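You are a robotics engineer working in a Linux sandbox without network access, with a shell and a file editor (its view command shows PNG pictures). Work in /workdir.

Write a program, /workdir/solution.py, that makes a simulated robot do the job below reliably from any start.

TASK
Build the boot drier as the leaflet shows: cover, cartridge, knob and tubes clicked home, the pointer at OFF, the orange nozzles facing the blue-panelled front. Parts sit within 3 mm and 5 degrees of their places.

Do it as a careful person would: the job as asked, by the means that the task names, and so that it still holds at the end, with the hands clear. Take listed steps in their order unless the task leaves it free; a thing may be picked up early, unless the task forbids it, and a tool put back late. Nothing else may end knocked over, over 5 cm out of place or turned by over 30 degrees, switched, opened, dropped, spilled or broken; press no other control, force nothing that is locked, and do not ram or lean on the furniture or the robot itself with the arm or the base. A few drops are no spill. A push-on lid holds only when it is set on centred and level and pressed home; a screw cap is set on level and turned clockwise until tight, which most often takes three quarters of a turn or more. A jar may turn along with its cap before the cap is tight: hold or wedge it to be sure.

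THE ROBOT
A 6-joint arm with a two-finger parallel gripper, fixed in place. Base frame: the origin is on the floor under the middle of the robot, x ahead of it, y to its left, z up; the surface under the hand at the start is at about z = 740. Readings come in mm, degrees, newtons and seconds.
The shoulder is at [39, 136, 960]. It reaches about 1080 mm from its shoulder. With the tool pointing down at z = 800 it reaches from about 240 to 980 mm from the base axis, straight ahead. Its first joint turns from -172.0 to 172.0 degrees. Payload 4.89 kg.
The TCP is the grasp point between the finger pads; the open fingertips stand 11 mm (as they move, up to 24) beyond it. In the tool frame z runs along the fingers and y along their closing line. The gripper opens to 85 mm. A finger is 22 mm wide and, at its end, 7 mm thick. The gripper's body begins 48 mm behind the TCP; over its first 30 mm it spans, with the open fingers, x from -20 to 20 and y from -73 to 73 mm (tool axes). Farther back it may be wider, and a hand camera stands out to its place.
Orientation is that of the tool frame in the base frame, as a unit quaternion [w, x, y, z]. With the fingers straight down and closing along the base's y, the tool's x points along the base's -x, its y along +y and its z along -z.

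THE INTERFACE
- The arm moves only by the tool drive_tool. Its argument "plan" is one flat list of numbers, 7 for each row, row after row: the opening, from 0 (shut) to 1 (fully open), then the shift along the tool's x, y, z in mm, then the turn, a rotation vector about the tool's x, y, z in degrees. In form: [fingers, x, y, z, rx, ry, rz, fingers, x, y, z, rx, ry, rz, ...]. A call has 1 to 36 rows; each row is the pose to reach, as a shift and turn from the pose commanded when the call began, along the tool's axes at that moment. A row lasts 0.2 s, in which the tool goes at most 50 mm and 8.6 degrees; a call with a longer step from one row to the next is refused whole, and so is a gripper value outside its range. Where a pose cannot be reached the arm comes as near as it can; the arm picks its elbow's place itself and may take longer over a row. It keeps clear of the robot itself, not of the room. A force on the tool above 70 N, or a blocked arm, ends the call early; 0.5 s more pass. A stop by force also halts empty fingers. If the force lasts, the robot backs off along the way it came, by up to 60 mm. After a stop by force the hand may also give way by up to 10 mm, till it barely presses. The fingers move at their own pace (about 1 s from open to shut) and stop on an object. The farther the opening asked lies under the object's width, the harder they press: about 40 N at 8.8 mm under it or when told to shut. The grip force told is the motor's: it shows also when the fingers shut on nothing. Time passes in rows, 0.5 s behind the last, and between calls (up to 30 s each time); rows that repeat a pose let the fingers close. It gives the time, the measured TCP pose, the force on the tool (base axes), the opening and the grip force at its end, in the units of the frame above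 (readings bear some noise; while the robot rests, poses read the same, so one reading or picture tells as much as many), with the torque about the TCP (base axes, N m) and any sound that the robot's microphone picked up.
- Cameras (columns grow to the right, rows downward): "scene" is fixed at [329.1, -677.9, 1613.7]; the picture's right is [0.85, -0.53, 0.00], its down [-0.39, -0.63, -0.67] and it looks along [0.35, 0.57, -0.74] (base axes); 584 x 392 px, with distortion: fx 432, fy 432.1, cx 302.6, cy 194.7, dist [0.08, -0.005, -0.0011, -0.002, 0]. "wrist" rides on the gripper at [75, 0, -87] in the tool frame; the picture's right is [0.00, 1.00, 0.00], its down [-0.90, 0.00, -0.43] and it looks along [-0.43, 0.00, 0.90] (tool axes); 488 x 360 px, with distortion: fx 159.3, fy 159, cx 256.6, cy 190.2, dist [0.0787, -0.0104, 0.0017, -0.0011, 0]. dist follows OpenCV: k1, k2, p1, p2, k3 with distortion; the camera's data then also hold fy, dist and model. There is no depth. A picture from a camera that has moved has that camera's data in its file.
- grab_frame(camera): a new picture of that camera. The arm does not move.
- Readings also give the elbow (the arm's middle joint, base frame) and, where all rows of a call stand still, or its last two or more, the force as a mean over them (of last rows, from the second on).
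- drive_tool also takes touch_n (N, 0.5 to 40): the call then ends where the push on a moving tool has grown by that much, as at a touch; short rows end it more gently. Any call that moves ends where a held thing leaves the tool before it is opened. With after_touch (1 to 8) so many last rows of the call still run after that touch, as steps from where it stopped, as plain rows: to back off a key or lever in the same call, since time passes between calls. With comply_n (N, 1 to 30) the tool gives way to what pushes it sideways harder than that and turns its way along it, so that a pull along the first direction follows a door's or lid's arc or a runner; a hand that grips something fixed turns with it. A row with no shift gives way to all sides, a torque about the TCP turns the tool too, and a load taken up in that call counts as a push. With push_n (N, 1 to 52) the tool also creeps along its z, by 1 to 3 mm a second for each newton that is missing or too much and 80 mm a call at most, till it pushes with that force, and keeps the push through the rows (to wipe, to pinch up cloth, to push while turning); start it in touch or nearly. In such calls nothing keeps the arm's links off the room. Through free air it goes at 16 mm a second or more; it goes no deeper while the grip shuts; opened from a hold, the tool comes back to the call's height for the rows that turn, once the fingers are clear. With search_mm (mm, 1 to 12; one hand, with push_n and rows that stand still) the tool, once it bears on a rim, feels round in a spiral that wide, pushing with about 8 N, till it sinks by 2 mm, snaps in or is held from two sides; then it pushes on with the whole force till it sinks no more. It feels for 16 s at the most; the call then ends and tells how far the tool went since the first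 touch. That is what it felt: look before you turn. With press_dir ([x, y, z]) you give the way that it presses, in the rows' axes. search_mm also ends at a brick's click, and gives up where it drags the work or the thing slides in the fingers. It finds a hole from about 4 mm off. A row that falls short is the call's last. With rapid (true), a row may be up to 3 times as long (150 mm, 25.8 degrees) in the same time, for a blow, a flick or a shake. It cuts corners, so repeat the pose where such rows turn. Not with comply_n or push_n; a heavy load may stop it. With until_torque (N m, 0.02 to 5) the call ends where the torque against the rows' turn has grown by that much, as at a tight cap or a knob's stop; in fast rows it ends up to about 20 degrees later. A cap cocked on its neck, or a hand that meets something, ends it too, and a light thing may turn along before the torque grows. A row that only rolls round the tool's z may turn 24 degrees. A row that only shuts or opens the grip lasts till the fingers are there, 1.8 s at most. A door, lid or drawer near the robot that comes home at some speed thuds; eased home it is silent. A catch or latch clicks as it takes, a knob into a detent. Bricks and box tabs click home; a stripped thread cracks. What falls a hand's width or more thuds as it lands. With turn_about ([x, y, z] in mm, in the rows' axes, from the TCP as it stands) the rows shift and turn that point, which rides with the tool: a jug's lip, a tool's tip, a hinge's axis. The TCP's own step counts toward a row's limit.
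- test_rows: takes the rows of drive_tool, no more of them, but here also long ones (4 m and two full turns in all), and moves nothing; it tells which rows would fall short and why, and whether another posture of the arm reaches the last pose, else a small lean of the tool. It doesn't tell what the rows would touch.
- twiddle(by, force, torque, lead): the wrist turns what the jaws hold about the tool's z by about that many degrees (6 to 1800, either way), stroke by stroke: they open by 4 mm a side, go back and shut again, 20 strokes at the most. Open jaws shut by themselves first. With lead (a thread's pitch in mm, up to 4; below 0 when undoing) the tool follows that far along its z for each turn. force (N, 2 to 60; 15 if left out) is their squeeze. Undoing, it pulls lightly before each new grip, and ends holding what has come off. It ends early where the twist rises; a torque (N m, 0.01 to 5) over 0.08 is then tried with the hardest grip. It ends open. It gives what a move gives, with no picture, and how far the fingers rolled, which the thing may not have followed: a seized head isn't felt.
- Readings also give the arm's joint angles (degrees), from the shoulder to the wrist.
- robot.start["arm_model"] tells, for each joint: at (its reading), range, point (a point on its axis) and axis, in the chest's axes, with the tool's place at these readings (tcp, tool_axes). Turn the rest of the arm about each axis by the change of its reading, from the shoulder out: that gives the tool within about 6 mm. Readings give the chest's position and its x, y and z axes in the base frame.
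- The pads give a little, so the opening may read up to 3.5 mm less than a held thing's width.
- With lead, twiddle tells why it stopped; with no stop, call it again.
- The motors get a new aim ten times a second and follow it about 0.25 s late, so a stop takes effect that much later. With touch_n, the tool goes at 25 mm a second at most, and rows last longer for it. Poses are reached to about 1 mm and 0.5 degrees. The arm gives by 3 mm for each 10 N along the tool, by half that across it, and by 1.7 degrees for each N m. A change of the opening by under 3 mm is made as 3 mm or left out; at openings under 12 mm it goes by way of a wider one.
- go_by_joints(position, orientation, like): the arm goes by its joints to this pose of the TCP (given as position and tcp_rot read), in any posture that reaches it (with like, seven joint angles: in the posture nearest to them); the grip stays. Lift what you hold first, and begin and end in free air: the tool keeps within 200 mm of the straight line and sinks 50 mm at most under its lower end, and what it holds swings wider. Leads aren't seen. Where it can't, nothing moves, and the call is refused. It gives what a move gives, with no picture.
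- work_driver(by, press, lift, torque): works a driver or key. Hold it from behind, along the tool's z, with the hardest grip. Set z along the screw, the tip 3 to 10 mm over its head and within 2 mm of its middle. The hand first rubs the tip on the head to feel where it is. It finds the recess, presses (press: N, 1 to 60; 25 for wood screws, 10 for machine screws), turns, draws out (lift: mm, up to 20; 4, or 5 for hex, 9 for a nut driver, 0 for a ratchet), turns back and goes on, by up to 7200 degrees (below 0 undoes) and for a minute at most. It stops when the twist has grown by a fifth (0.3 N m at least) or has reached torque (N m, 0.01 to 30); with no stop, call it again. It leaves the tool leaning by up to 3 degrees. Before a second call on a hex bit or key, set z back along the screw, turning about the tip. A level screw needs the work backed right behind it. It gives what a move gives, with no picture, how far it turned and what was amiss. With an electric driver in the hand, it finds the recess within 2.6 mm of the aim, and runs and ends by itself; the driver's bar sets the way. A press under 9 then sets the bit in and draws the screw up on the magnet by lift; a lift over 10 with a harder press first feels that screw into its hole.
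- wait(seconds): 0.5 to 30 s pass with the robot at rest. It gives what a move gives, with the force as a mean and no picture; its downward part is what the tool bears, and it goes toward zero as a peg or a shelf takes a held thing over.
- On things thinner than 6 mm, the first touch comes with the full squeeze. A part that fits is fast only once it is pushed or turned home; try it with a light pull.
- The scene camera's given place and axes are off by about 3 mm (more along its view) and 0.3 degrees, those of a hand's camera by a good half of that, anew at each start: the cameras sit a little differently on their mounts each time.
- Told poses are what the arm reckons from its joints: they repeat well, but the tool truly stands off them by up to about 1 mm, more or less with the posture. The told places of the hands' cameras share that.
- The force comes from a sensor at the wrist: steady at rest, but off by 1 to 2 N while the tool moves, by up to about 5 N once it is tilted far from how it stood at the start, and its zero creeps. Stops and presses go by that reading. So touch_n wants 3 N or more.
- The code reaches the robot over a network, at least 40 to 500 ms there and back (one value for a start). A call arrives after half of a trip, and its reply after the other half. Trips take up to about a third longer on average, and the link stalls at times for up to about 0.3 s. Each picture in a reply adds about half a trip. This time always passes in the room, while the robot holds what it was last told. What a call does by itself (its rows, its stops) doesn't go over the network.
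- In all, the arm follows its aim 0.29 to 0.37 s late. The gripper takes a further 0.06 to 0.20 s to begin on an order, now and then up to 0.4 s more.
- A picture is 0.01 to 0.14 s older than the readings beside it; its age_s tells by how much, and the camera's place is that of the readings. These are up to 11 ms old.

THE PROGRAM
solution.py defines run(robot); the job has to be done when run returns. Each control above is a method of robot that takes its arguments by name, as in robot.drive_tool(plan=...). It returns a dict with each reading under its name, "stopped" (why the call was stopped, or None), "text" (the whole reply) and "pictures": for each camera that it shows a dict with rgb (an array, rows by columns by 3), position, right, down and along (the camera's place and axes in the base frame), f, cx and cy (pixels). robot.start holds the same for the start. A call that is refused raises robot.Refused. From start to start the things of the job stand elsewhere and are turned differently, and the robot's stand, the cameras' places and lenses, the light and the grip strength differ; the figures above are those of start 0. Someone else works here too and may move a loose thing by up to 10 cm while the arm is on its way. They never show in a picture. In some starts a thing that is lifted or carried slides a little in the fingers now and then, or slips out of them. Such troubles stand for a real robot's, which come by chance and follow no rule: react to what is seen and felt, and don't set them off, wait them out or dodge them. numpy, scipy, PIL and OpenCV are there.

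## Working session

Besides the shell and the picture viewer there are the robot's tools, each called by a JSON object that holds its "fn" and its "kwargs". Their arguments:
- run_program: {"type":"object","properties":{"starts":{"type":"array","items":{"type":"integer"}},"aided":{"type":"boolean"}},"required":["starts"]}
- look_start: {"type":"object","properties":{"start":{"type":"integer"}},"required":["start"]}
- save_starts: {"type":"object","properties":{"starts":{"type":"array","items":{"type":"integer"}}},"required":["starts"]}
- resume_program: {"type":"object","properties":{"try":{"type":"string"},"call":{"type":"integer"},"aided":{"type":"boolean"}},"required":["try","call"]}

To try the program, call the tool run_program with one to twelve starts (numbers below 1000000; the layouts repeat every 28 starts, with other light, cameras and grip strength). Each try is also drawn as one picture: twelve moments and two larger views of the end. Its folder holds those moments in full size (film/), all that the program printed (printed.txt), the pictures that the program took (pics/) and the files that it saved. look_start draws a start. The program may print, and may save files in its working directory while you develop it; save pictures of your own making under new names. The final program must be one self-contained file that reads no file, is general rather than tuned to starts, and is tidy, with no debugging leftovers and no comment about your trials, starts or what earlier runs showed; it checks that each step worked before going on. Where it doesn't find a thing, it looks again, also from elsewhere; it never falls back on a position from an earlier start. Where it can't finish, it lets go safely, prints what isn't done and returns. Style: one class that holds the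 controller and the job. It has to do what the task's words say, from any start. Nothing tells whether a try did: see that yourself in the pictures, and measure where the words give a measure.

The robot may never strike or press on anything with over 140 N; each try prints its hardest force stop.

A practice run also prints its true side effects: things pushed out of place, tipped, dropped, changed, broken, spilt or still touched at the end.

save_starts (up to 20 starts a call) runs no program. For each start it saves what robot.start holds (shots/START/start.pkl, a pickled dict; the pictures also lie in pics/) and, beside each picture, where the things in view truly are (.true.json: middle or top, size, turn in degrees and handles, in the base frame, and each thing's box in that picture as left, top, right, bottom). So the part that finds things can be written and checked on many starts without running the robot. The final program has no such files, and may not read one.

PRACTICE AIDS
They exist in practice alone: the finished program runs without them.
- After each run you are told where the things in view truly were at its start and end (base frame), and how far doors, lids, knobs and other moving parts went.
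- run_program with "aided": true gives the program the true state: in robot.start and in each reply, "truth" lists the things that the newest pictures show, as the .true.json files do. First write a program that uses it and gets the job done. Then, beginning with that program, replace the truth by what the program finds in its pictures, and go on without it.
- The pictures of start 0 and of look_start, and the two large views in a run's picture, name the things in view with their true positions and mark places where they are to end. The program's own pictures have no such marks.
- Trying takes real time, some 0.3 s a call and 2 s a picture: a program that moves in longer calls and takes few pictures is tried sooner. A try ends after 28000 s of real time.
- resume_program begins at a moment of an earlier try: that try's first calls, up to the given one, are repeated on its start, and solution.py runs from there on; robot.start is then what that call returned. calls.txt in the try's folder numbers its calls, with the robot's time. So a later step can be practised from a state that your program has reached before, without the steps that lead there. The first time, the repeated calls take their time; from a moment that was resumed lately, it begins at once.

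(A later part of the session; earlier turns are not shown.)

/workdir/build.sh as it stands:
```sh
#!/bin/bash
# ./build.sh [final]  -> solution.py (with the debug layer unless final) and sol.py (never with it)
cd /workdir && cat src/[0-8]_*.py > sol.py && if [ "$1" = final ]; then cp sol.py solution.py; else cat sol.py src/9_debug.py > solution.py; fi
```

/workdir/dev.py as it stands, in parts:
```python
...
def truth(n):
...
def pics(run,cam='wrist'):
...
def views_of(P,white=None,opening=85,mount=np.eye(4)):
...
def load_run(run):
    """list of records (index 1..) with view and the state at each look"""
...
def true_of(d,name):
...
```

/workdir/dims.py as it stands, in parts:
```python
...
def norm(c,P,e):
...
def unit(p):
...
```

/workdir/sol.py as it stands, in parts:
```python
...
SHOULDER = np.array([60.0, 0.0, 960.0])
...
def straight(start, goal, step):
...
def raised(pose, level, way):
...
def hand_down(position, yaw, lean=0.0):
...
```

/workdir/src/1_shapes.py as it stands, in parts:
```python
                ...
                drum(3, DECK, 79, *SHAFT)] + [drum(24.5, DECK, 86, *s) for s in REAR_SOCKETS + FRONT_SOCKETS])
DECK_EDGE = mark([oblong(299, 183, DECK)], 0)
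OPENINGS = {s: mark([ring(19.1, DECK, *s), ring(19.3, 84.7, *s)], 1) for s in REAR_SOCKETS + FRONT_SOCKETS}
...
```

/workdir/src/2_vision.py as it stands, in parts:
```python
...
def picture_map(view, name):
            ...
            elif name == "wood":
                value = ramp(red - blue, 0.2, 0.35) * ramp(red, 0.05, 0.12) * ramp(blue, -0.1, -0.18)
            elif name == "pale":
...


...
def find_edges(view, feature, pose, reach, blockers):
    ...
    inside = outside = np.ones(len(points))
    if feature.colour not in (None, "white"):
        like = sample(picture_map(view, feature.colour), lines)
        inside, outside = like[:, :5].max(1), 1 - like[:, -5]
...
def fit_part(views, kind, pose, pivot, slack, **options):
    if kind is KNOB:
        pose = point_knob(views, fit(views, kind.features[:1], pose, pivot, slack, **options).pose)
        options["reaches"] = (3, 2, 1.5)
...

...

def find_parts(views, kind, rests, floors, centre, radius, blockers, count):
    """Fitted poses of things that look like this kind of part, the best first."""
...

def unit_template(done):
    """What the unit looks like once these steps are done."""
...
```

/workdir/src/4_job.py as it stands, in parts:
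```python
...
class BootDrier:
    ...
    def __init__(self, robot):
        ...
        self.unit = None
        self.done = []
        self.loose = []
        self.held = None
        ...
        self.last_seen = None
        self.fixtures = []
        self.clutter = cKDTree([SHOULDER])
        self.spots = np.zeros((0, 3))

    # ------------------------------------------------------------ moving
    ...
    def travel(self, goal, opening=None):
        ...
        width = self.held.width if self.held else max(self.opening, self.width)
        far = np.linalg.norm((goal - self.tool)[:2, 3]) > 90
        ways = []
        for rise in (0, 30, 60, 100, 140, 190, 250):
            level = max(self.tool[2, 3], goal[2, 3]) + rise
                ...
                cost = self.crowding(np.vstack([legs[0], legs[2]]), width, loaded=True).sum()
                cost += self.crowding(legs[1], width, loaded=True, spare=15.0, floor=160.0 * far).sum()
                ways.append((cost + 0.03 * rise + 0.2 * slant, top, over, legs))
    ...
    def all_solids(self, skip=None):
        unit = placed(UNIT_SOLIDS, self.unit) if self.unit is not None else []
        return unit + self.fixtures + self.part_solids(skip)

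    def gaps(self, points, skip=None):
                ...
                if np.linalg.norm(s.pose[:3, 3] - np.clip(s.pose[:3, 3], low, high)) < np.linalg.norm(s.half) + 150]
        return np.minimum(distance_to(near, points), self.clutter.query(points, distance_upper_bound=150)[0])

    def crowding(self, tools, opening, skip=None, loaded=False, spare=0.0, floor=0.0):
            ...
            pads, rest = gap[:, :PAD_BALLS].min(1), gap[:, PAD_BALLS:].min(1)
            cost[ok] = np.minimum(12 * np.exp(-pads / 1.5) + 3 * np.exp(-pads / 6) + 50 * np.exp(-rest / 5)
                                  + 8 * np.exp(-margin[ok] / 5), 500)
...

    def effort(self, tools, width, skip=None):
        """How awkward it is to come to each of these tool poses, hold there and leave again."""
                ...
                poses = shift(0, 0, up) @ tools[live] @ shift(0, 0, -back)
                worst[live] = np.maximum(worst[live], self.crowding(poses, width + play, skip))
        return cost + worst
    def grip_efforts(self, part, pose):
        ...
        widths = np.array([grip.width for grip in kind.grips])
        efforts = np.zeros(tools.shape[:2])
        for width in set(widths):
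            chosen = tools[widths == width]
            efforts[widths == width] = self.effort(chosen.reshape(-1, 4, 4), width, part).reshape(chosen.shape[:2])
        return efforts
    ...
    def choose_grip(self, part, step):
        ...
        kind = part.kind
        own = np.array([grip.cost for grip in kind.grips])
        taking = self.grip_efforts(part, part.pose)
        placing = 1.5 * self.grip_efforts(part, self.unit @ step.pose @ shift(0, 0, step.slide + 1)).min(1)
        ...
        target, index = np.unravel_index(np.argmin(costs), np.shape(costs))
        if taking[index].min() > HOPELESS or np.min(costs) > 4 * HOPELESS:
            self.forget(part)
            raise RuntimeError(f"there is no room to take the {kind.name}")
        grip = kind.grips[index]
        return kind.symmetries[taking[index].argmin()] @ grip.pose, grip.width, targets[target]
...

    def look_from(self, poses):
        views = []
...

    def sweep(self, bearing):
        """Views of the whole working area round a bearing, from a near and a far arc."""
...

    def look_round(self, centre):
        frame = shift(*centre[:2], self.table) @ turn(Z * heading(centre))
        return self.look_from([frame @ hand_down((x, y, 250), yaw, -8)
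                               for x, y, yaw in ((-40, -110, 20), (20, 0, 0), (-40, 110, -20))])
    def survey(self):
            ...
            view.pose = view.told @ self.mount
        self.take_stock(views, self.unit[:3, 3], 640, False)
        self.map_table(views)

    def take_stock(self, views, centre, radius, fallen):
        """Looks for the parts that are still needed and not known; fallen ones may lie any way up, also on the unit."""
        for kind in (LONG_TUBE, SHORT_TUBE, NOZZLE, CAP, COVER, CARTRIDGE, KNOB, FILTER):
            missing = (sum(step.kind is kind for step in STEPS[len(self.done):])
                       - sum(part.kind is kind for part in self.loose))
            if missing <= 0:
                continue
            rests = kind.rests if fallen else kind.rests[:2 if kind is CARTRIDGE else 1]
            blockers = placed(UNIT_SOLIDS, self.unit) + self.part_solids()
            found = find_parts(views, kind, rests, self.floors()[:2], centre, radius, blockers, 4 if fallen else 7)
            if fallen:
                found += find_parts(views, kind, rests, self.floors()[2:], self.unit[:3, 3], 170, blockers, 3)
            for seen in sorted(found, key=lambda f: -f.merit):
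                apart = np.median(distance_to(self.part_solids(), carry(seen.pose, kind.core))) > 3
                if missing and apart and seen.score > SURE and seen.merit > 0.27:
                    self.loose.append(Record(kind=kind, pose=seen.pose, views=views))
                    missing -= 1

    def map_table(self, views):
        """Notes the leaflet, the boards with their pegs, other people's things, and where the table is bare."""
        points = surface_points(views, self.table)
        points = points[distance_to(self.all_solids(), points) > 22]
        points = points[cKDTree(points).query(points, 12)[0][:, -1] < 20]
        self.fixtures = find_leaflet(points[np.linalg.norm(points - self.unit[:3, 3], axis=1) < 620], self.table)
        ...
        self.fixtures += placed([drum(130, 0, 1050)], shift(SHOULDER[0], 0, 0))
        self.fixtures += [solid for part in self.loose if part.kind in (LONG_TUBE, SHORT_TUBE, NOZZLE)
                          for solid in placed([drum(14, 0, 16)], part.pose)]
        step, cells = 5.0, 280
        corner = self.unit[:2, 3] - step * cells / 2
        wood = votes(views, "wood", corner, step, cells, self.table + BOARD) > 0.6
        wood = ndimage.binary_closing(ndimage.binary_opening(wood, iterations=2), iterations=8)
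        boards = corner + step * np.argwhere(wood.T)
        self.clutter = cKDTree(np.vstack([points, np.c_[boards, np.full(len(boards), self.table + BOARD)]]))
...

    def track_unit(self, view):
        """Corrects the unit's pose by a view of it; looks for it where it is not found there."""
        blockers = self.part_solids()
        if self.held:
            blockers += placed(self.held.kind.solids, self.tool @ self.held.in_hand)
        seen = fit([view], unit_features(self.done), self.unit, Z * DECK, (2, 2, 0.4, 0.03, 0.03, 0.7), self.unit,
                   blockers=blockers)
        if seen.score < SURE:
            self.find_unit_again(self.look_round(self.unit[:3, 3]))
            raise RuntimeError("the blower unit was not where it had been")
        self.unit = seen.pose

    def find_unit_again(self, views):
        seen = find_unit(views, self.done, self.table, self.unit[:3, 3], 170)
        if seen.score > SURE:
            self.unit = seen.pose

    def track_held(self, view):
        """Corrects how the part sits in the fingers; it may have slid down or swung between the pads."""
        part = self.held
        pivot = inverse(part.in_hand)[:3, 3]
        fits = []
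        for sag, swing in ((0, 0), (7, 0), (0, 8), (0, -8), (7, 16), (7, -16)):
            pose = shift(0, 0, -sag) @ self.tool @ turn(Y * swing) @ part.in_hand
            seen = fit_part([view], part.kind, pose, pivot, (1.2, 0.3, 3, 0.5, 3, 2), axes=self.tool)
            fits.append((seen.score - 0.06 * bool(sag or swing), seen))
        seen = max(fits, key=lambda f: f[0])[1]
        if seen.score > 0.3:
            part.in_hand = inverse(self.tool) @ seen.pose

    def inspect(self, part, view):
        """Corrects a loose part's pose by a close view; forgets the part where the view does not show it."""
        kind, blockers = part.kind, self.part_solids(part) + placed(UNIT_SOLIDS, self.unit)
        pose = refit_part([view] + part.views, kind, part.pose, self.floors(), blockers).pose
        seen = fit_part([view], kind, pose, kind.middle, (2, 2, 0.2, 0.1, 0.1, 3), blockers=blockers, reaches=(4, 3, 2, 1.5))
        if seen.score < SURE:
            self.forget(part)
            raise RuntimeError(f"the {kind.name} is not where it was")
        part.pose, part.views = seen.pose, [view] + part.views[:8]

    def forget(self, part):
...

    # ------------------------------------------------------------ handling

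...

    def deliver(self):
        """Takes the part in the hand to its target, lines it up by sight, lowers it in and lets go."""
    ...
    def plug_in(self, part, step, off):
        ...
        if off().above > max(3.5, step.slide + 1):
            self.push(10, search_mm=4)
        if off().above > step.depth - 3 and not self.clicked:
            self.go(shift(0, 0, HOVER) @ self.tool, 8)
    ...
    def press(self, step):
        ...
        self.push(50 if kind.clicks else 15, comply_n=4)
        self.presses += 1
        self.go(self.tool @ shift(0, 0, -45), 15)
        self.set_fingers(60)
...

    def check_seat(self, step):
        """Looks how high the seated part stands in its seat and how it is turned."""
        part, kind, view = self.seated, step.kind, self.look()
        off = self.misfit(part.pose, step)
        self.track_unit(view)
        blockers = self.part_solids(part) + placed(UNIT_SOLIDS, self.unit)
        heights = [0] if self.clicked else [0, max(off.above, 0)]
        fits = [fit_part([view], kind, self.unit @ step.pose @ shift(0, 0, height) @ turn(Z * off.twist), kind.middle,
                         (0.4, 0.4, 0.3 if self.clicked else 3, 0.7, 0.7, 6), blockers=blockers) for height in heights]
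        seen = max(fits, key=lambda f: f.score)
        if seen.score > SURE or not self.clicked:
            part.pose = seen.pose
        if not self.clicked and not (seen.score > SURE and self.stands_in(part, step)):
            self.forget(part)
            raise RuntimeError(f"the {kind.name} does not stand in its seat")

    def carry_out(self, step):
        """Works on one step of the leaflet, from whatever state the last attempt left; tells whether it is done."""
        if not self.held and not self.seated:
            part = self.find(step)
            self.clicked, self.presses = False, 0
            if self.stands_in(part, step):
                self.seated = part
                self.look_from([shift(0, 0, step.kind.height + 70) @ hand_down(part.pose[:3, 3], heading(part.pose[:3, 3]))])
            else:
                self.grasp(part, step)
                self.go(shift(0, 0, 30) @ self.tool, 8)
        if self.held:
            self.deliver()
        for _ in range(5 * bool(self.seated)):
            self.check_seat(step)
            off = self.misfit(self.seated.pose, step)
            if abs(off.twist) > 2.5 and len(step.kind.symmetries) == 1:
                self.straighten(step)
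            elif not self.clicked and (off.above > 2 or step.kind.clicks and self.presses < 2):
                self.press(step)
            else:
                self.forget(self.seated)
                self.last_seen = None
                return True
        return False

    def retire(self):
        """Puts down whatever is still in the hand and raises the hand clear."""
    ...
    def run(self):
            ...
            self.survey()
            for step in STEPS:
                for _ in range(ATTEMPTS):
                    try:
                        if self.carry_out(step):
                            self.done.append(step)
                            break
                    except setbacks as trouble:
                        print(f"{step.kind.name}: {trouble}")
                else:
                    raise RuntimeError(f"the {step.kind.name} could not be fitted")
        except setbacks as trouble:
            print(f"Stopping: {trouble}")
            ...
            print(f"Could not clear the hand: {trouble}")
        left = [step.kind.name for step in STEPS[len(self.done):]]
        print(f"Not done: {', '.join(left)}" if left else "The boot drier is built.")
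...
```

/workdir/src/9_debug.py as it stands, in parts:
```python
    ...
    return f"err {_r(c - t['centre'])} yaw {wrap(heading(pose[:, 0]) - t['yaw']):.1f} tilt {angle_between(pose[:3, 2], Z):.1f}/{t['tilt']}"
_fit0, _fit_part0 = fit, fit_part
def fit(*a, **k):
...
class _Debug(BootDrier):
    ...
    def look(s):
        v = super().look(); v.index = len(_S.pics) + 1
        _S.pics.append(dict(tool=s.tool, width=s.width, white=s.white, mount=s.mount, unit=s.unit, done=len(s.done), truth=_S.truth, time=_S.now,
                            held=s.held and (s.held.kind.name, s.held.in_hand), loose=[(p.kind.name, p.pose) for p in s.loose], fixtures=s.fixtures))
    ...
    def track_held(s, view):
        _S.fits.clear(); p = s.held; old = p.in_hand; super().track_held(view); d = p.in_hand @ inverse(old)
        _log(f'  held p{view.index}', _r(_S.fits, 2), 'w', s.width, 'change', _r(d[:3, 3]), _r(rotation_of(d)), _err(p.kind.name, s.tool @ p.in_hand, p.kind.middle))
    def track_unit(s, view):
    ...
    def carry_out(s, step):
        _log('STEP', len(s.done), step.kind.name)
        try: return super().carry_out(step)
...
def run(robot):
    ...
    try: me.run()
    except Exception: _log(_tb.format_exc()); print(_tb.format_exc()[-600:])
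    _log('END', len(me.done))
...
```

```bash
cd /workdir && python3 - <<'EOF'
p='src/1_shapes.py'; s=open(p).read()
s=s.replace("mark([oblong(299, 183, DECK)], 0)","mark([oblong(297.5, 181.5, DECK)], 0)")
open(p,'w').write(s)
p='src/2_vision.py'; s=open(p).read()
s=s.replace('''    if feature.colour not in (None, "white"):
        like''','''    if feature.colour == "white":
        inside = sample(picture_map(view, "pale"), lines)[:, :5].max(1)
    elif feature.colour:
        like''')
old=s[s.index('def find_parts'):s.index('def unit_template')]
new='''def resting_poses(views, kind, rests, floor, centre, radius, count):
    """Where a part that rests on a floor in one of these ways would match the colours, each with its score."""
    found = []
    for rest in rests:
        poses = [resting(kind, rest, yaw, floor) @ shift(kind.middle) for yaw in rest_yaws(kind, rest)]
        found += [(score * (1.0 if rest is kind.rests[0] else 0.92), pose @ shift(-kind.middle))
                  for score, pose in search(views, part_template(kind, rest), poses, centre, radius, 4.0, count)]
    return found


def tumbled_poses(views, kind, table, centre, radius, blockers, count):
    """Where a part at any tilt would fill a blob of its colour, each with its score."""
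    step, rng = 4.0, np.random.default_rng(0)
    cells = 2 * int(radius / step) + 30
    corner = np.r_[centre[:2] - step * cells / 2, table + 2]
    volume = np.stack([votes(views, kind.colour, corner[:2], step, cells, corner[2] + step * k).T for k in range(42)], 2)
    blobs = ndimage.uniform_filter(volume, 5) - 0.8 * ndimage.uniform_filter(volume, 15)
    peaks = np.argwhere((blobs == ndimage.maximum_filter(blobs, 11)) & (blobs > 0.1))
    peaks = corner + step * peaks[np.argsort(-blobs[tuple(peaks.T)])]
    points = np.vstack([kind.core, kind.shell]) - kind.middle
    weights = np.r_[np.full(len(kind.core), 1 / len(kind.core)), np.full(len(kind.shell), -0.7 / len(kind.shell))]
    found = []
    for peak in peaks[distance_to(blockers, peaks) > 8][:count]:
        turns = Rotation.random(2000, rng)
        places = peak - turns.apply(points[rng.integers(len(kind.core), size=len(turns))])
        for spread in (1.0, 0.6, 0.4, 0.25, 0.15, 0.0):
            world = places[:, None] + points @ turns.as_matrix().transpose(0, 2, 1)
            scores = ndimage.map_coordinates(volume, ((world - corner) / step).T, order=1).T @ weights
            best = np.repeat(np.argsort(-scores)[:20], 25)
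            turns = Rotation.from_rotvec(rng.normal(0, 0.25 * spread, (len(best), 3))) * turns[best]
            places = places[best] + rng.normal(0, 7 * spread, (len(best), 3))
        found.append((scores.max(), shift(places[0]) @ turn(turns[0].as_rotvec(degrees=True)) @ shift(-kind.middle)))
    return found


def fitted_parts(views, kind, guesses, floors, blockers):
    """The guesses fitted to the pictures, but for those that lie inside other things; the best first."""
    found = []
    for score, pose in guesses:
        if score > 0.15 and np.median(distance_to(blockers, carry(pose, kind.core))) > 0:
            seen = refit_part(views, kind, pose, floors, blockers, 8.0)
            seen.merit = seen.score * score
            if np.median(distance_to(blockers, carry(seen.pose, kind.core))) > 0:
                found.append(seen)
    return sorted(found, key=lambda f: -f.merit)


'''
s=s.replace(old,new)
open(p,'w').write(s)
EOF
./build.sh; cat > t27.py <<'EOF'
# fallen search benchmark: run kind first last
from sol import *; from dev import *
import sys,time
K={k.name:k for k in (FILTER,COVER,CARTRIDGE,KNOB,CAP,LONG_TUBE,SHORT_TUBE,NOZZLE)}
for a in sys.argv[1:]:
    run,name,i,j=a.split(':'); g=load_run(run); D=[g(n) for n in range(int(i),int(j)+1)]; d=D[-1]; V=[x.view for x in D]; k=K[name.replace('_',' ')]
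    T=[t for x in D for t in true_of(x,k.name)]
    B=placed(UNIT_SOLIDS,d.unit)+[s for st in STEPS[:d.done] for s in placed(st.kind.solids,d.unit@st.pose)]+[s for p in d.loose for s in placed(p.kind.solids,p.pose)]
    c,r=(d.unit[:3,3],680) if len(V)>4 else (D[1].tool[:3,3],220)
    tb=d.unit[2,3]; fl=tb+np.array([0,8,66])
    for nm,fn in (('tumble',lambda:tumbled_poses(V,k,tb,c,r,B,5)),('rest',lambda:resting_poses(V,k,k.rests,tb+4,c,r,4)+resting_poses(V,k,k.rests,tb+66,d.unit[:3,3],170,3))):
        t=time.time(); G=fn(); t1=time.time(); F=fitted_parts(V,k,G,fl,B+d.fixtures[:1]); s=''
        for f in F[:4]:
            m=carry(f.pose,k.middle); x=min(T,key=lambda x:np.linalg.norm(m-x['centre'])) if T else None
            s+=f' | s{f.score:.2f} m{f.merit:.2f} '+(f'd{np.linalg.norm(m-x["centre"]):.0f} t{angle_between(f.pose[:3,2],Z):.0f}/{x["tilt"]}' if x else '')
        print(a,nm,s,f'{t1-t:.1f}+{time.time()-t1:.1f}s')
EOF
python3 t27.py 014_start18:long_tube:38:40 014_start18:long_tube:41:48 014_start1:knob:29:31 014_start1:nozzle:51:53 014_start3:cartridge:21:23 013_start18:filter:13:15
```

```text
014_start18:long_tube:38:40 tumble  | s0.57 m0.40 d2 t57/122 | s0.56 m0.39 d2 t57/122 | s0.29 m0.20 d33 t90/122 | s0.26 m0.17 d35 t90/122 0.5+1.0s
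014_start18:long_tube:38:40 rest  | s0.31 m0.15 d79 t90/0 | s0.27 m0.14 d66 t90/122 | s0.26 m0.13 d30 t90/122 | s0.21 m0.09 d26 t90/122 0.4+4.7s
014_start18:long_tube:41:48 tumble  | s0.25 m0.18 d489 t143/0 | s0.15 m0.11 d476 t0/0 | s0.18 m0.11 d455 t141/0 | s0.15 m0.11 d476 t0/0 1.4+0.6s
014_start18:long_tube:41:48 rest  | s0.48 m0.26 d574 t90/122 | s0.38 m0.21 d642 t90/122 | s0.37 m0.20 d620 t90/122 | s0.35 m0.19 d672 t90/122 1.8+6.6s
014_start1:knob:29:31 tumble  | s0.90 m0.83 d2 t84/85 | s0.37 m0.28 d303 t141/85 | s0.33 m0.28 d314 t131/85 | s0.34 m0.25 d123 t82/85 0.4+0.7s
014_start1:knob:29:31 rest  | s0.91 m0.69 d2 t84/85 | s0.61 m0.47 d3 t18/85 | s0.65 m0.45 d4 t163/85 | s0.30 m0.16 d73 t90/85 0.1+1.9s
014_start1:nozzle:51:53 tumble  | s0.77 m0.65 d1 t0/0 | s0.77 m0.65 d1 t0/0 | s0.22 m0.13 d26 t86/0 | s0.23 m0.11 d46 t57/0 0.4+0.5s
014_start1:nozzle:51:53 rest  | s0.77 m0.61 d1 t0/0 | s0.23 m0.12 d36 t0/0 | s0.19 m0.11 d23 t90/0 | s0.20 m0.09 d37 t90/0 0.3+1.6s
014_start3:cartridge:21:23 tumble  | s0.82 m0.75 d2 t87/87 | s0.30 m0.17 d311 t45/87 | s0.29 m0.17 d311 t132/87 | s0.33 m0.12 d294 t95/87 0.4+0.4s
014_start3:cartridge:21:23 rest  | s0.82 m0.63 d2 t87/87 | s0.49 m0.38 d14 t166/87 | s0.49 m0.34 d16 t169/87 | s0.22 m0.10 d17 t180/87 0.2+1.3s
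013_start18:filter:13:15 tumble  | s0.51 m0.41 d150 t54/157 | s0.38 m0.28 d245 t119/157 | s0.38 m0.26 d236 t144/157 | s0.35 m0.25 d220 t174/157 0.5+0.3s
013_start18:filter:13:15 rest  | s0.33 m0.21 d61 t90/157 | s0.30 m0.19 d77 t167/157 | s0.27 m0.18 d250 t90/157 | s0.26 m0.18 d204 t180/157 0.1+3.8s
```

```bash
cd /workdir && python3 - <<'EOF'
p='src/4_job.py'; s=open(p).read()
def sub(a,b,new):
    global s
    i=s.index(a); j=s.index(b,i) if b else len(s); s=s[:i]+new+s[j:]
s=s.replace('''        self.done = []
''','''        self.done, self.todo = [], list(STEPS)
        self.attempt = 0
''')
s=s.replace('''        self.fixtures = []
''','''        self.fixtures = []
        self.ghosts = []
        self.decoys = []
''')
s=s.replace('''        return unit + self.fixtures + self.part_solids(skip)''','''        return unit + self.fixtures + self.ghosts + self.part_solids(skip)''')
s=s.replace("12 * np.exp(-pads / 1.5) + 3","30 * np.exp(-pads / 1.2) + 3")
s=s.replace('''        far = np.linalg.norm((goal - self.tool)[:2, 3]) > 90
''','''        far = np.linalg.norm((goal - self.tool)[:2, 3]) > 90
        tallest = max([0] + [step.pose[2, 3] + step.kind.height for step in self.done if not self.held])
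''')
s=s.replace("floor=160.0 * far).sum()","floor=max(160, tallest) * far).sum()")
s=s.replace('''        own = np.array([grip.cost for grip in kind.grips])
''','''        own = np.array([grip.cost + np.random.uniform(0, 3 * self.attempt) for grip in kind.grips])
''')
s=s.replace('''        self.take_stock(views, self.unit[:3, 3], 640, False)
        self.map_table(views)
''','''        self.take_stock(views, self.unit[:3, 3], 640, False)
        self.map_table(views)

    def missing(self, kind):
        return sum(step.kind is kind for step in self.todo) - sum(part.kind is kind for part in self.loose)
''')
sub("    def take_stock","    def map_table",'''    def take_stock(self, views, centre, radius, fallen):
        """Looks for the parts that are still needed and not known; fallen ones may lie any way up, also on the unit."""
        for kind in (LONG_TUBE, SHORT_TUBE, NOZZLE, CAP, COVER, CARTRIDGE, KNOB, FILTER):
            if self.missing(kind) <= 0:
                continue
            blockers = placed(UNIT_SOLIDS, self.unit) + self.part_solids() + self.fixtures
            rests = kind.rests if fallen and kind is FILTER else kind.rests[:2 if kind is CARTRIDGE else 1]
            guesses = resting_poses(views, kind, rests, self.table + BOARD / 2, centre, radius, 7)
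            if fallen:
                guesses += tumbled_poses(views, kind, self.table, centre, radius, blockers, 10)
            if fallen and kind is FILTER:
                guesses += resting_poses(views, kind, rests, self.table + DECK, self.unit[:3, 3], 170, 3)
            found = fitted_parts(views, kind, guesses, self.floors(), blockers)
            for seen in found:
                doubts = sum(np.linalg.norm(carry(seen.pose, kind.middle) - place) < 20 for place in self.decoys)
                seen.rank = seen.merit * 0.8 ** doubts
            for seen in sorted(found, key=lambda f: -f.rank):
                core = carry(seen.pose, kind.core)
                apart = min(np.median(distance_to(self.part_solids(), core)), np.median(self.clutter.query(core)[0]) - 10) > 3
                if self.missing(kind) > 0 and apart and seen.score > SURE and seen.merit > 0.27:
                    self.loose.append(Record(kind=kind, pose=seen.pose, views=views))

''')
s=s.replace('''        self.fixtures += [solid for part in self.loose if part.kind in (LONG_TUBE, SHORT_TUBE, NOZZLE)
                          for solid in placed([drum(14, 0, 16)], part.pose)]
''','''        self.fixtures += [solid for part in self.loose if part.kind in (LONG_TUBE, SHORT_TUBE, NOZZLE)
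                          for solid in placed([drum(14, 0, 16)], part.pose)]
        self.clutter = cKDTree(np.vstack([points, SHOULDER]))
''')
sub("        boards = corner + step","        bare = ",'''        for edge in cv2.findContours(wood.astype(np.uint8), cv2.RETR_EXTERNAL, cv2.CHAIN_APPROX_SIMPLE)[0]:
            middle, sides, yaw = cv2.minAreaRect(edge)
            pose = shift(corner + step * np.array(middle), self.table) @ turn(Z * yaw)
            if min(sides) * step > 60 and distance_to(placed(UNIT_SOLIDS, self.unit), pose[:3, 3]) > 0:
                self.fixtures += placed([block(*(step * np.array(sides) + 8), -BOARD, BOARD)], pose)
''')
sub("    def track_unit","    # ------------------------------------------------------------ handling",'''    def track_unit(self, view):
        """Corrects the unit's pose by a view of it; looks for it where it is not found there."""
        blockers = self.part_solids()
        if self.held:
            blockers += placed(self.held.kind.solids, self.tool @ self.held.in_hand)
        features = unit_features(self.done, self.todo[:bool(self.seated)])
        seen = fit([view], features, self.unit, Z * DECK, (2, 2, 0.4, 0.03, 0.03, 0.7), self.unit, blockers=blockers)
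        if seen.score < SURE:
            self.go(shift(0, 0, 40) @ self.tool, 10, touch_n=GUARD)
            self.find_unit_again(self.look_round(self.unit[:3, 3]))
            raise RuntimeError("the blower unit was not where it had been")
        self.move_unit(seen.pose)

    def find_unit_again(self, views):
        seen = find_unit(views, self.done, self.table, self.unit[:3, 3], 170, self.part_solids())
        if seen.score > SURE:
            self.move_unit(seen.pose)

    def move_unit(self, pose):
        if self.seated:
            self.seated.pose = pose @ inverse(self.unit) @ self.seated.pose
        self.unit = pose

    def track_held(self, view):
        """Corrects how the part sits in the fingers; it may have slid or swung between the pads."""
        part = self.held
        pivot = inverse(part.in_hand)[:3, 3]

        def trial(doubt, sag=0, side=0, swing=0, play=0.25):
            pose = shift(0, 0, -sag) @ self.tool @ shift(side, 0, 0) @ turn(Y * swing) @ part.in_hand
            seen = fit_part([view], part.kind, pose, pivot, (1.8, 1, 1.2, 0.25, play, 1.5), axes=self.tool)
            return seen.score - doubt, seen

        trials = [trial(0), trial(0.02, side=3), trial(0.02, side=-3)] + [trial(0.07, sag) for sag in (4, 8, 12)]
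        trials += [trial(0.13, sag, 0, swing, 3) for sag in (0, 6) for swing in (-14, -7, 0, 7, 14)]
        seen = max(trials, key=lambda t: t[0])[1]
        if seen.score > 0.3:
            part.in_hand = inverse(self.tool) @ seen.pose

    def inspect(self, part, view):
        """Corrects a loose part's pose by a close view; forgets the part where the view does not show it."""
        kind, blockers = part.kind, self.part_solids(part) + placed(UNIT_SOLIDS, self.unit)
        pose = refit_part([view] + part.views, kind, part.pose, self.floors(), blockers).pose
        seen = fit_part([view], kind, pose, kind.middle, (2, 2, 0.2, 0.1, 0.1, 3), blockers=blockers, reaches=(4, 3, 2, 1.5))
        if seen.score < (0.55 if kind is FILTER else SURE):
            self.lose(part)
            self.decoys.append(self.last_seen)
            raise RuntimeError(f"the {kind.name} is not where it was")
        part.pose, part.views = seen.pose, [view] + part.views[:8]

    def fit_in_seat(self, views, step, guesses):
        """The best fit of a part that stands in its seat, from guesses of its height and turn there."""
        blockers = self.part_solids(self.seated) + placed(UNIT_SOLIDS[:1], self.unit)
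        kind = Record(**{**vars(step.kind), "features": seated_features(step)})
        return max((fit_part(views, kind, self.unit @ step.pose @ shift(0, 0, height) @ turn(Z * twist), kind.middle,
                             (0.5, 0.5, 0.3 if self.clicked else 3, 0.7, 0.7, 6), blockers=blockers)
                    for height, twist in guesses), key=lambda f: f.score)

    def forget(self, part):
        self.loose = [other for other in self.loose if other is not part]
        self.seated, self.last_seen, self.ghosts = None, None, []

    def lose(self, part):
        """Gives a part up for lost; the hand keeps clear of its last place until it has been looked for."""
        self.forget(part)
        self.last_seen, self.ghosts = carry(part.pose, part.kind.middle), placed(part.kind.solids, part.pose)

    def recover(self, views, step, centre, radius):
        """Looks for lost parts in new views: in the seat that is being worked on, and round a centre."""
        self.ghosts = []
        if np.linalg.norm((centre - self.unit[:3, 3])[:2]) < radius + 80:
            self.find_unit_again(views)
            turns = range(0, 360, 30) if step.kind is NOZZLE else [0]
            seen = self.fit_in_seat(views, step, [(height, twist) for height in (0, 6) for twist in turns])
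            if seen.score > 0.5:
                self.loose.append(Record(kind=step.kind, pose=seen.pose, views=views))
        self.take_stock(views, centre, radius, True)

    def find(self, step):
        """The loose part for a step. A lost one is looked for where it was seen last, then everywhere."""
        self.clicked, self.presses = False, 0
        if self.last_seen is not None:
            centre, self.last_seen = self.last_seen, None
            self.recover(self.look_round(centre), step, centre, 260)
        if self.missing(step.kind) > 0:
            views = self.sweep(heading(self.unit[:3, 3]) + np.random.uniform(-12, 12))
            self.recover(views, step, self.unit[:3, 3], 680)
        if self.missing(step.kind) > 0:
            centre = carry(self.unit, turn(Z * (90 + 137 * self.attempt))[:3, 0] * 190)
            self.recover(self.look_round(centre), step, centre, 260)
        parts = [part for part in self.loose if part.kind is step.kind]
        if not parts:
            raise RuntimeError(f"no {step.kind.name} is to be seen")
        return min(parts, key=lambda part: np.linalg.norm((part.pose - self.unit @ step.pose)[:3, 3]))

''')
s=s.replace('''        if taking[index].min() > HOPELESS or np.min(costs) > 4 * HOPELESS:
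            self.forget(part)''','''        if taking[index].min() > HOPELESS or np.min(costs) > 4 * HOPELESS:
            self.lose(part)''')
sub("        else:\n            self.forget(part)\n            raise RuntimeError(f\"the {part.kind.name} is hard","    def deliver",'''        else:
            self.lose(part)
            raise RuntimeError(f"the {part.kind.name} is hard to make out")
        self.lose(part)
        goal = part.pose @ grip
        self.go(goal @ shift(0, 0, -40), 20, touch_n=GUARD)
        if self.drive(straight(self.tool, goal, 5), touch_n=GUARD):
            self.drive([self.tool @ shift(0, 0, -2)])
        short = (inverse(self.tool) @ goal)[:3, 3]
        if np.linalg.norm(short) < 7:
            self.set_fingers(0)
        if not width - 5 < self.width < width + 3.5:
            self.set_fingers(width + PLAY)
            self.go(self.tool @ shift(0, 0, -70), 15)
            raise RuntimeError(f"the fingers did not close on the {part.kind.name}")
        part.in_hand, part.width, part.target = shift(short * (1, 0, 1)) @ inverse(grip), self.width, target
        self.forget(part)
        self.held = part

''')
s=s.replace('''            self.push(10, search_mm=4)
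        if off().above > step.depth - 3 and not self.clicked:''','''            self.push(10, search_mm=4 + min(self.attempt, 3))
        if off().above > max(step.depth / 2, step.slide + 2.5) and not self.clicked:''')
sub("    def check_seat","    def retire",'''    def check_seat(self, step):
        """Looks how high the seated part stands in its seat and how it is turned."""
        part, view = self.seated, self.look()
        self.track_unit(view)
        off = self.misfit(part.pose, step)
        heights = [0] if self.clicked else [0, max(off.above, 4)]
        seen = self.fit_in_seat([view] + part.views, step, [(height, off.twist) for height in heights])
        if seen.score > SURE:
            part.pose = seen.pose
        if not self.clicked and not (seen.score > SURE and self.stands_in(part, step)):
            self.lose(part)
            raise RuntimeError(f"the {step.kind.name} does not stand in its seat")
        part.views = []

    def carry_out(self, step):
        """Works on one step of the leaflet, from whatever state the last attempt left; tells whether it is done."""
        if not self.held and not self.seated:
            part = self.find(step)
            if self.stands_in(part, step):
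                self.seated = part
            else:
                self.grasp(part, step)
                self.go(shift(0, 0, 30) @ self.tool, 8)
        if self.held:
            self.deliver()
        elif self.seated:
            top = carry(self.unit @ step.pose, Z * step.kind.height)
            self.travel(self.roomy(hand_down(top + Z * 60, heading(top))), OPEN)
        for _ in range(5 * bool(self.seated)):
            self.check_seat(step)
            off = self.misfit(self.seated.pose, step)
            if abs(off.twist) > 2.5 and len(step.kind.symmetries) == 1:
                self.straighten(step)
            elif not self.clicked and (off.above > 2 or step.kind.clicks and self.presses < 2):
                self.press(step)
            else:
                self.forget(self.seated)
                return True
        return False

    def work_through(self):
        while self.todo:
            step = self.todo[0]
            for self.attempt in range(ATTEMPTS):
                try:
                    if self.carry_out(step):
                        self.done.append(self.todo.pop(0))
                        break
                except (RuntimeError, self.robot.Refused) as setback:
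                    print(f"{step.kind.name}: {setback}")
            else:
                raise RuntimeError(f"the {step.kind.name} could not be fitted")

    def review(self):
        """Looks the drier over; the knob, a nozzle or a cap that is out of place goes back on the list."""
        views = self.look_round(self.unit[:3, 3], 330)
        self.find_unit_again(views)
        self.clicked = False
        for step in [step for step in STEPS if step.kind in (KNOB, NOZZLE, CAP)]:
            self.done = [other for other in self.done if other is not step]
            seen = self.fit_in_seat(views, step, [(0, 0)])
            off = self.misfit(seen.pose, step)
            good = seen.score > SURE and off.above < 2.5 and abs(off.twist) < (8 if step.kind is KNOB else 3.5)
            (self.done if good else self.todo).append(step)

''')
s=s.replace('''            for step in STEPS:
                for _ in range(ATTEMPTS):
                    try:
                        if self.carry_out(step):
                            self.done.append(step)
                            break
                    except setbacks as trouble:
                        print(f"{step.kind.name}: {trouble}")
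                else:
                    raise RuntimeError(f"the {step.kind.name} could not be fitted")
''','''            self.work_through()
            self.review()
            self.work_through()
''')
s=s.replace("left = [step.kind.name for step in STEPS[len(self.done):]]","left = [step.kind.name for step in self.todo]")
sub("    def look_from","    def sweep",'''    def roomy(self, pose):
        """The pose, raised as far as it takes to leave the hand plenty of room."""
        choices = np.array([raised(pose, pose[2, 3] + rise, Z) for rise in (0, 25, 50, 100, 150)])
        return choices[np.argmin(self.crowding(choices, OPEN, loaded=True, spare=20.0) + np.arange(5))]

    def look_from(self, poses):
        views = []
        for pose in poses:
            self.travel(self.roomy(pose), None if self.held else OPEN)
            views.append(self.look())
        return views

''')
s=s.replace("def look_round(self, centre):","def look_round(self, centre, height=250):").replace("hand_down((x, y, 250), yaw, -8)","hand_down((x, y, height), yaw, -8)")
s=s.replace('''        self.presses += 1
''','''        self.presses += 1
''')
open(p,'w').write(s)
p='src/2_vision.py'; s=open(p).read()
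s=s.replace('''    if kind is KNOB:
        pose = point_knob''','''    if kind.name == "knob":
        pose = point_knob''')
open(p,'w').write(s)
p='src/9_debug.py'; s=open(p).read()
s=s.replace('''_fit0, _fit_part0''','''_print = print
def print(*a, **k):
    if k: _print(*a, **k)
    elif str(a[0])[:8] in ('Not done', 'The boot', 'Stopping', 'Could no', 'Tracebac'): _print(*a); _log(*a)
_fit0, _fit_part0''')
s=s.replace("_log('STEP', len(s.done), step.kind.name)","_log('STEP', len(s.done), step.kind.name, s.attempt)")
s=s.replace("_log(f'  held p{view.index}', _r(_S.fits, 2),","_log(f'  held p{view.index}', _r([_S.fits[0], max(_S.fits[1:3]), max(_S.fits[3:6]), max(_S.fits[6:])], 2),")
s=s.replace("    def carry_out(s","""    def review(s):
        _S.fits.clear(); super().review(); _log('REVIEW', _S.fits, [t.kind.name for t in s.todo])
    def carry_out(s""")
s=s.replace("print(_tb.format_exc()[-600:])","_print(_tb.format_exc()[-600:])")
s=s.replace("done=len(s.done), truth","done=len(s.done), seated=bool(s.seated), truth")
open(p,'w').write(s)
EOF
./build.sh; cat t15.py; cat t14.py
```

```text
# replay the survey on stored pictures, with a robot that goes where it is told
import pickle,sys,time
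from sol import *; from dev import *
import sol
n=int(sys.argv[1]); S=pickle.load(open(f'shots/{n}/start.pkl','rb')); P=pics(f'010_start{n}')[1:]
class R:
    Refused=KeyError; start=S
    def __init__(s): s.T=BootDrier(s).tool; s.w=85; s.n=0
    def rep(s,**k): return dict(position=s.T[:3,3],tcp_rot=np.roll(Rotation.from_matrix(s.T[:3,:3]).as_quat(),1),width=s.w,wrist_force=[0,0,0],stopped=None,**k)
    def drive_tool(s,plan,**k):
        r=np.reshape(plan,(-1,7)); prev=np.eye(4)
        for x in r:
            t=shift(x[1:4])@turn(x[4:]); d=inverse(prev)@t; prev=t
            assert np.linalg.norm(d[:3,3])<50 and np.linalg.norm(rotation_of(d))<8.6,x
        s.T=s.T@t; s.w=x[0]*85; print('drive',len(r),np.round(s.T[:3,3]),k); return s.rep()
    def grab_frame(s,camera):
        p=P[s.n]; s.n+=1; s.T=tool_of(p); return s.rep(pictures={'wrist':p})
b=BootDrier(R()); t=time.time(); b.survey(); print(time.time()-t,[(p.kind.name,np.round(p.pose[:3,3])) for p in b.loose],b.fixtures[0],len(b.spots))
print([t for t in truth(n) if 'leaf' in t['name']])
import pickle,time,sys
from sol import *; from dev import *
K={k.name:k for k in (FILTER,COVER,CARTRIDGE,KNOB,CAP,LONG_TUBE,SHORT_TUBE,NOZZLE)}
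def world(n):
    S=pickle.load(open(f'shots/{n}/start.pkl','rb')); b=BootDrier(Record(start=S))
    for t in truth(n):
        name=NAMES.get(t['name'])
        if name=='unit': b.unit=shift(*t['centre'][:2],740)@turn(Z*t['yaw'])
        elif name:
            k=K[name]; R=turn(Z*t['yaw'])@(turn(Y*87) if t['tilt']>60 else np.eye(4))
            b.loose.append(Record(kind=k,pose=shift(t['centre'])@R@shift(-k.middle),views=[]))
    u=b.unit[:2,3]; b.spots=np.array([[*(u*(1-230/np.linalg.norm(u))),150]])
    return b
if __name__=='__main__':
  for n in map(int,sys.argv[1:]):
    b=world(n); s=''; t0=time.time()
    for step in STEPS:
        p=b.find(step)
        try:
            g,w,target=b.choose_grip(p,step); T=p.pose@g
            ch=b.unit@step.pose@step.kind.symmetries@g; e=b.effort(ch,w,p)
            s+=f" {step.kind.name[:4]}:{angle_between(T[:3,2],-Z):.0f}/{b.effort(T[None],w,p)[0]:.0f}>{angle_between(g[:3,2],-Z):.0f}/{e.min():.0f}{'' if target is step else '*'}"
        except RuntimeError as e: s+=f' {step.kind.name}:FAIL'
        b.forget(p); b.last_seen=None; b.done.append(step)
    print(n,s,f'{time.time()-t0:.0f}s')
```

```bash
cd /workdir && python3 - <<'EOF'
p='src/4_job.py'; s=open(p).read()
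s=s.replace('''            good = seen.score > SURE and off.above < 2.5 and abs(off.twist) < (8 if step.kind is KNOB else 3.5)
            (self.done if good else self.todo).append(step)
''','''            if seen.score > SURE and off.above < 2.5 and abs(off.twist) < (8 if step.kind is KNOB else 3.5):
                self.done.append(step)
            else:
                self.todo.append(step)
                self.loose.append(Record(kind=step.kind, pose=seen.pose, views=[]))
''')
open(p,'w').write(s)
s=open('t14.py').read()
s=s.replace("    u=b.unit[:2,3];","    b.fixtures=[placed([block(70,70,-8,8)],shift(*carry(p.pose,p.kind.middle)[:2],740))[0] for p in b.loose if 746<foot(p.kind,p.pose)<750]\n    u=b.unit[:2,3];").replace("b.done.append(step)","b.done.append(b.todo.pop(0))")
open('t14.py','w').write(s)
s=open('t15.py').read()
s=s.replace("; print('drive',len(r),np.round(s.T[:3,3]),k)","").replace("[(p.kind.name,np.round(p.pose[:3,3])) for p in b.loose],b.fixtures[0],len(b.spots))","len(b.loose),[(np.round(f.pose[:2,3]).tolist(),np.round(f.half*2).tolist()) for f in b.fixtures if len(f.half)==3],len(b.spots))").replace("print([t for t in truth(n) if 'leaf' in t['name']])","")
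open('t15.py','w').write(s)
EOF
./build.sh; (python3 t14.py 0 1 3 20 21 22 > tmp/b.txt &  for n in 3 22; do python3 t15.py $n; done; wait; cat tmp/b.txt)
```

```text
37.774670124053955 12 [([965.0, -276.0], [30.0, 457.0, 305.0]), ([669.0, 96.0], [174.0, 257.0, 16.0]), ([760.0, -591.0], [85.0, 100.0, 16.0]), ([626.0, -820.0], [125.0, 267.0, 16.0])] 1210
37.74962782859802 12 [([708.0, 730.0], [30.0, 467.0, 305.0]), ([220.0, 809.0], [210.0, 234.0, 16.0]), ([833.0, 112.0], [259.0, 96.0, 16.0]), ([1052.0, -106.0], [180.0, 227.0, 16.0])] 1667
0  filt:0/3>0/500 cove:0/4>0/10 cart:35/15>52/78* knob:0/1>0/1 long:10/1>10/1 long:0/0>0/0 nozz:0/0>0/2 nozz:0/0>0/2 shor:10/1>10/4 shor:10/1>10/4 cap:20/5>20/6 cap:10/2>10/4 15s
1  filt:0/1>0/500 cove:0/1>0/11 cart:27/27>60/13 knob:0/1>0/1 long:0/0>0/0 long:10/1>10/1 nozz:0/0>0/1 nozz:0/0>0/1 shor:10/2>10/4 shor:20/3>20/3 cap:10/2>10/4 cap:10/2>10/4 14s
3  filt:0/1>0/500 cove:0/1>0/11 cart:3/5>90/1022* knob:0/1>0/1 long:0/0>0/0 long:20/3>20/3 nozz:0/0>0/1 nozz:10/1>10/3 shor:20/3>20/3 shor:10/7>10/4 cap:10/1>10/4 cap:30/6>30/9 17s
20  filt:30/13>30/505 cove:0/2>0/11 cart:3/2>90/1022* knob:0/1>0/1 long:0/0>0/0 long:0/2>0/0 nozz:0/0>0/1 nozz:0/0>0/1 shor:10/1>10/4 shor:20/3>20/3 cap:10/1>10/4 cap:10/2>10/4 17s
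21  filt:0/1>0/500 cove:0/1>0/10 cart:3/5>90/1022* knob:0/1>0/1 long:0/0>0/0 long:0/0>0/0 nozz:0/0>0/2 nozz:0/0>0/2 shor:20/3>20/3 shor:20/3>20/3 cap:20/5>20/6 cap:20/4>20/6 17s
22  filt:0/1>0/500 cove:0/3>0/10 cart:3/2>90/1022* knob:0/1>0/1 long:10/1>10/1 long:0/0>0/0 nozz:0/0>0/2 nozz:0/0>0/2 shor:20/4>20/3 shor:20/3>20/3 cap:10/1>10/4 cap:20/54>20/7 19s
```

```bash
cd /workdir && cat > t28.py <<'EOF'
from sol import *; from dev import *
out=[]
for n in (3,22,14,26):
    V=views_of(pics(f'010_start{n}')[1:9]); u=[t for t in truth(n) if t['name']=='blower unit'][0]['centre']
    c=np.array(u[:2])-700
    w=votes(V,'wood',c,5,280,748); p=votes(V,'pale',c,5,280,740)
    out.append(np.dstack([p*120,w*255,w*255]).astype(np.uint8))
    v=V[1]; L=np.log(picture_map(v,'rgb')); 
cv2.imwrite('tmp/a.png',np.hstack(out))
EOF
python3 t28.py
```

```text
(no output)
```

View /workdir/tmp/a.png

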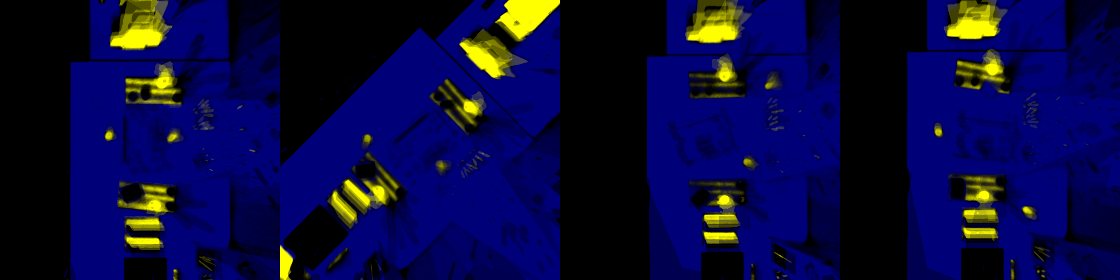

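```bash
cd /workdir && python3 - <<'EOF'
p='src/2_vision.py'; s=open(p).read()
s=s.replace("value = ramp(red - blue, 0.2, 0.35) * ramp(red, 0.05, 0.12) * ramp(blue, -0.1, -0.18)","value = ramp(red - blue, 0.12, 0.2) * ramp(red, 0.02, 0.06) * ramp(blue, -0.05, -0.1) * ramp(blue, -0.7, -0.5)")
open(p,'w').write(s)
p='src/4_job.py'; s=open(p).read()
i=s.index("        for edge in cv2.findContours"); j=s.index("        bare = ",i)
s=s[:i]+"        self.boards = cKDTree(np.vstack([corner + step * np.argwhere(wood.T), SHOULDER[:2]]))\n"+s[j:]
s=s.replace('''        self.clutter = cKDTree([SHOULDER])
''','''        self.clutter = cKDTree([SHOULDER])
        self.boards = cKDTree([SHOULDER[:2]])
''')
s=s.replace('''        return np.minimum(distance_to(near, points), self.clutter.query(points, distance_upper_bound=150)[0])''','''        gaps = np.minimum(distance_to(near, points), self.clutter.query(points, distance_upper_bound=150)[0])
        over = points[..., 2] - self.table - BOARD
        low = over < 60
        gaps[low] = np.minimum(gaps[low], np.maximum(over[low], self.boards.query(points[low, :2])[0] - 6))
        return gaps''')
s=s.replace('''    def effort(self, tools, width, skip=None):''','''    def effort(self, tools, width, skip=None, floor=0.0):''')
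s=s.replace("self.crowding(poses, width + play, skip))","self.crowding(poses, width + play, skip, floor=floor))")
s=s.replace('''        efforts = np.zeros(tools.shape[:2])
''','''        efforts, floor = np.zeros(tools.shape[:2]), min(foot(kind, pose) - self.table, BOARD)
''')
s=s.replace("self.effort(chosen.reshape(-1, 4, 4), width, part).reshape","self.effort(chosen.reshape(-1, 4, 4), width, part, floor).reshape")
open(p,'w').write(s)
EOF
./build.sh; python3 t28.py; sed -i 's/^    b.fixtures=.*//' t14.py; python3 t14.py 0 1
```

```text
0  filt:0/2>0/500 cove:0/4>0/10 cart:35/14>52/78* knob:0/1>0/1 long:10/1>10/1 long:0/0>0/0 nozz:0/0>0/2 nozz:0/0>0/2 shor:10/1>10/4 shor:10/1>10/4 cap:20/5>20/6 cap:10/2>10/4 12s
1  filt:0/1>0/500 cove:0/1>0/11 cart:27/25>60/13 knob:0/0>0/1 long:0/0>0/0 long:10/1>10/1 nozz:0/0>0/1 nozz:0/0>0/1 shor:10/2>10/4 shor:20/3>20/3 cap:10/2>10/4 cap:10/2>10/4 12s
```

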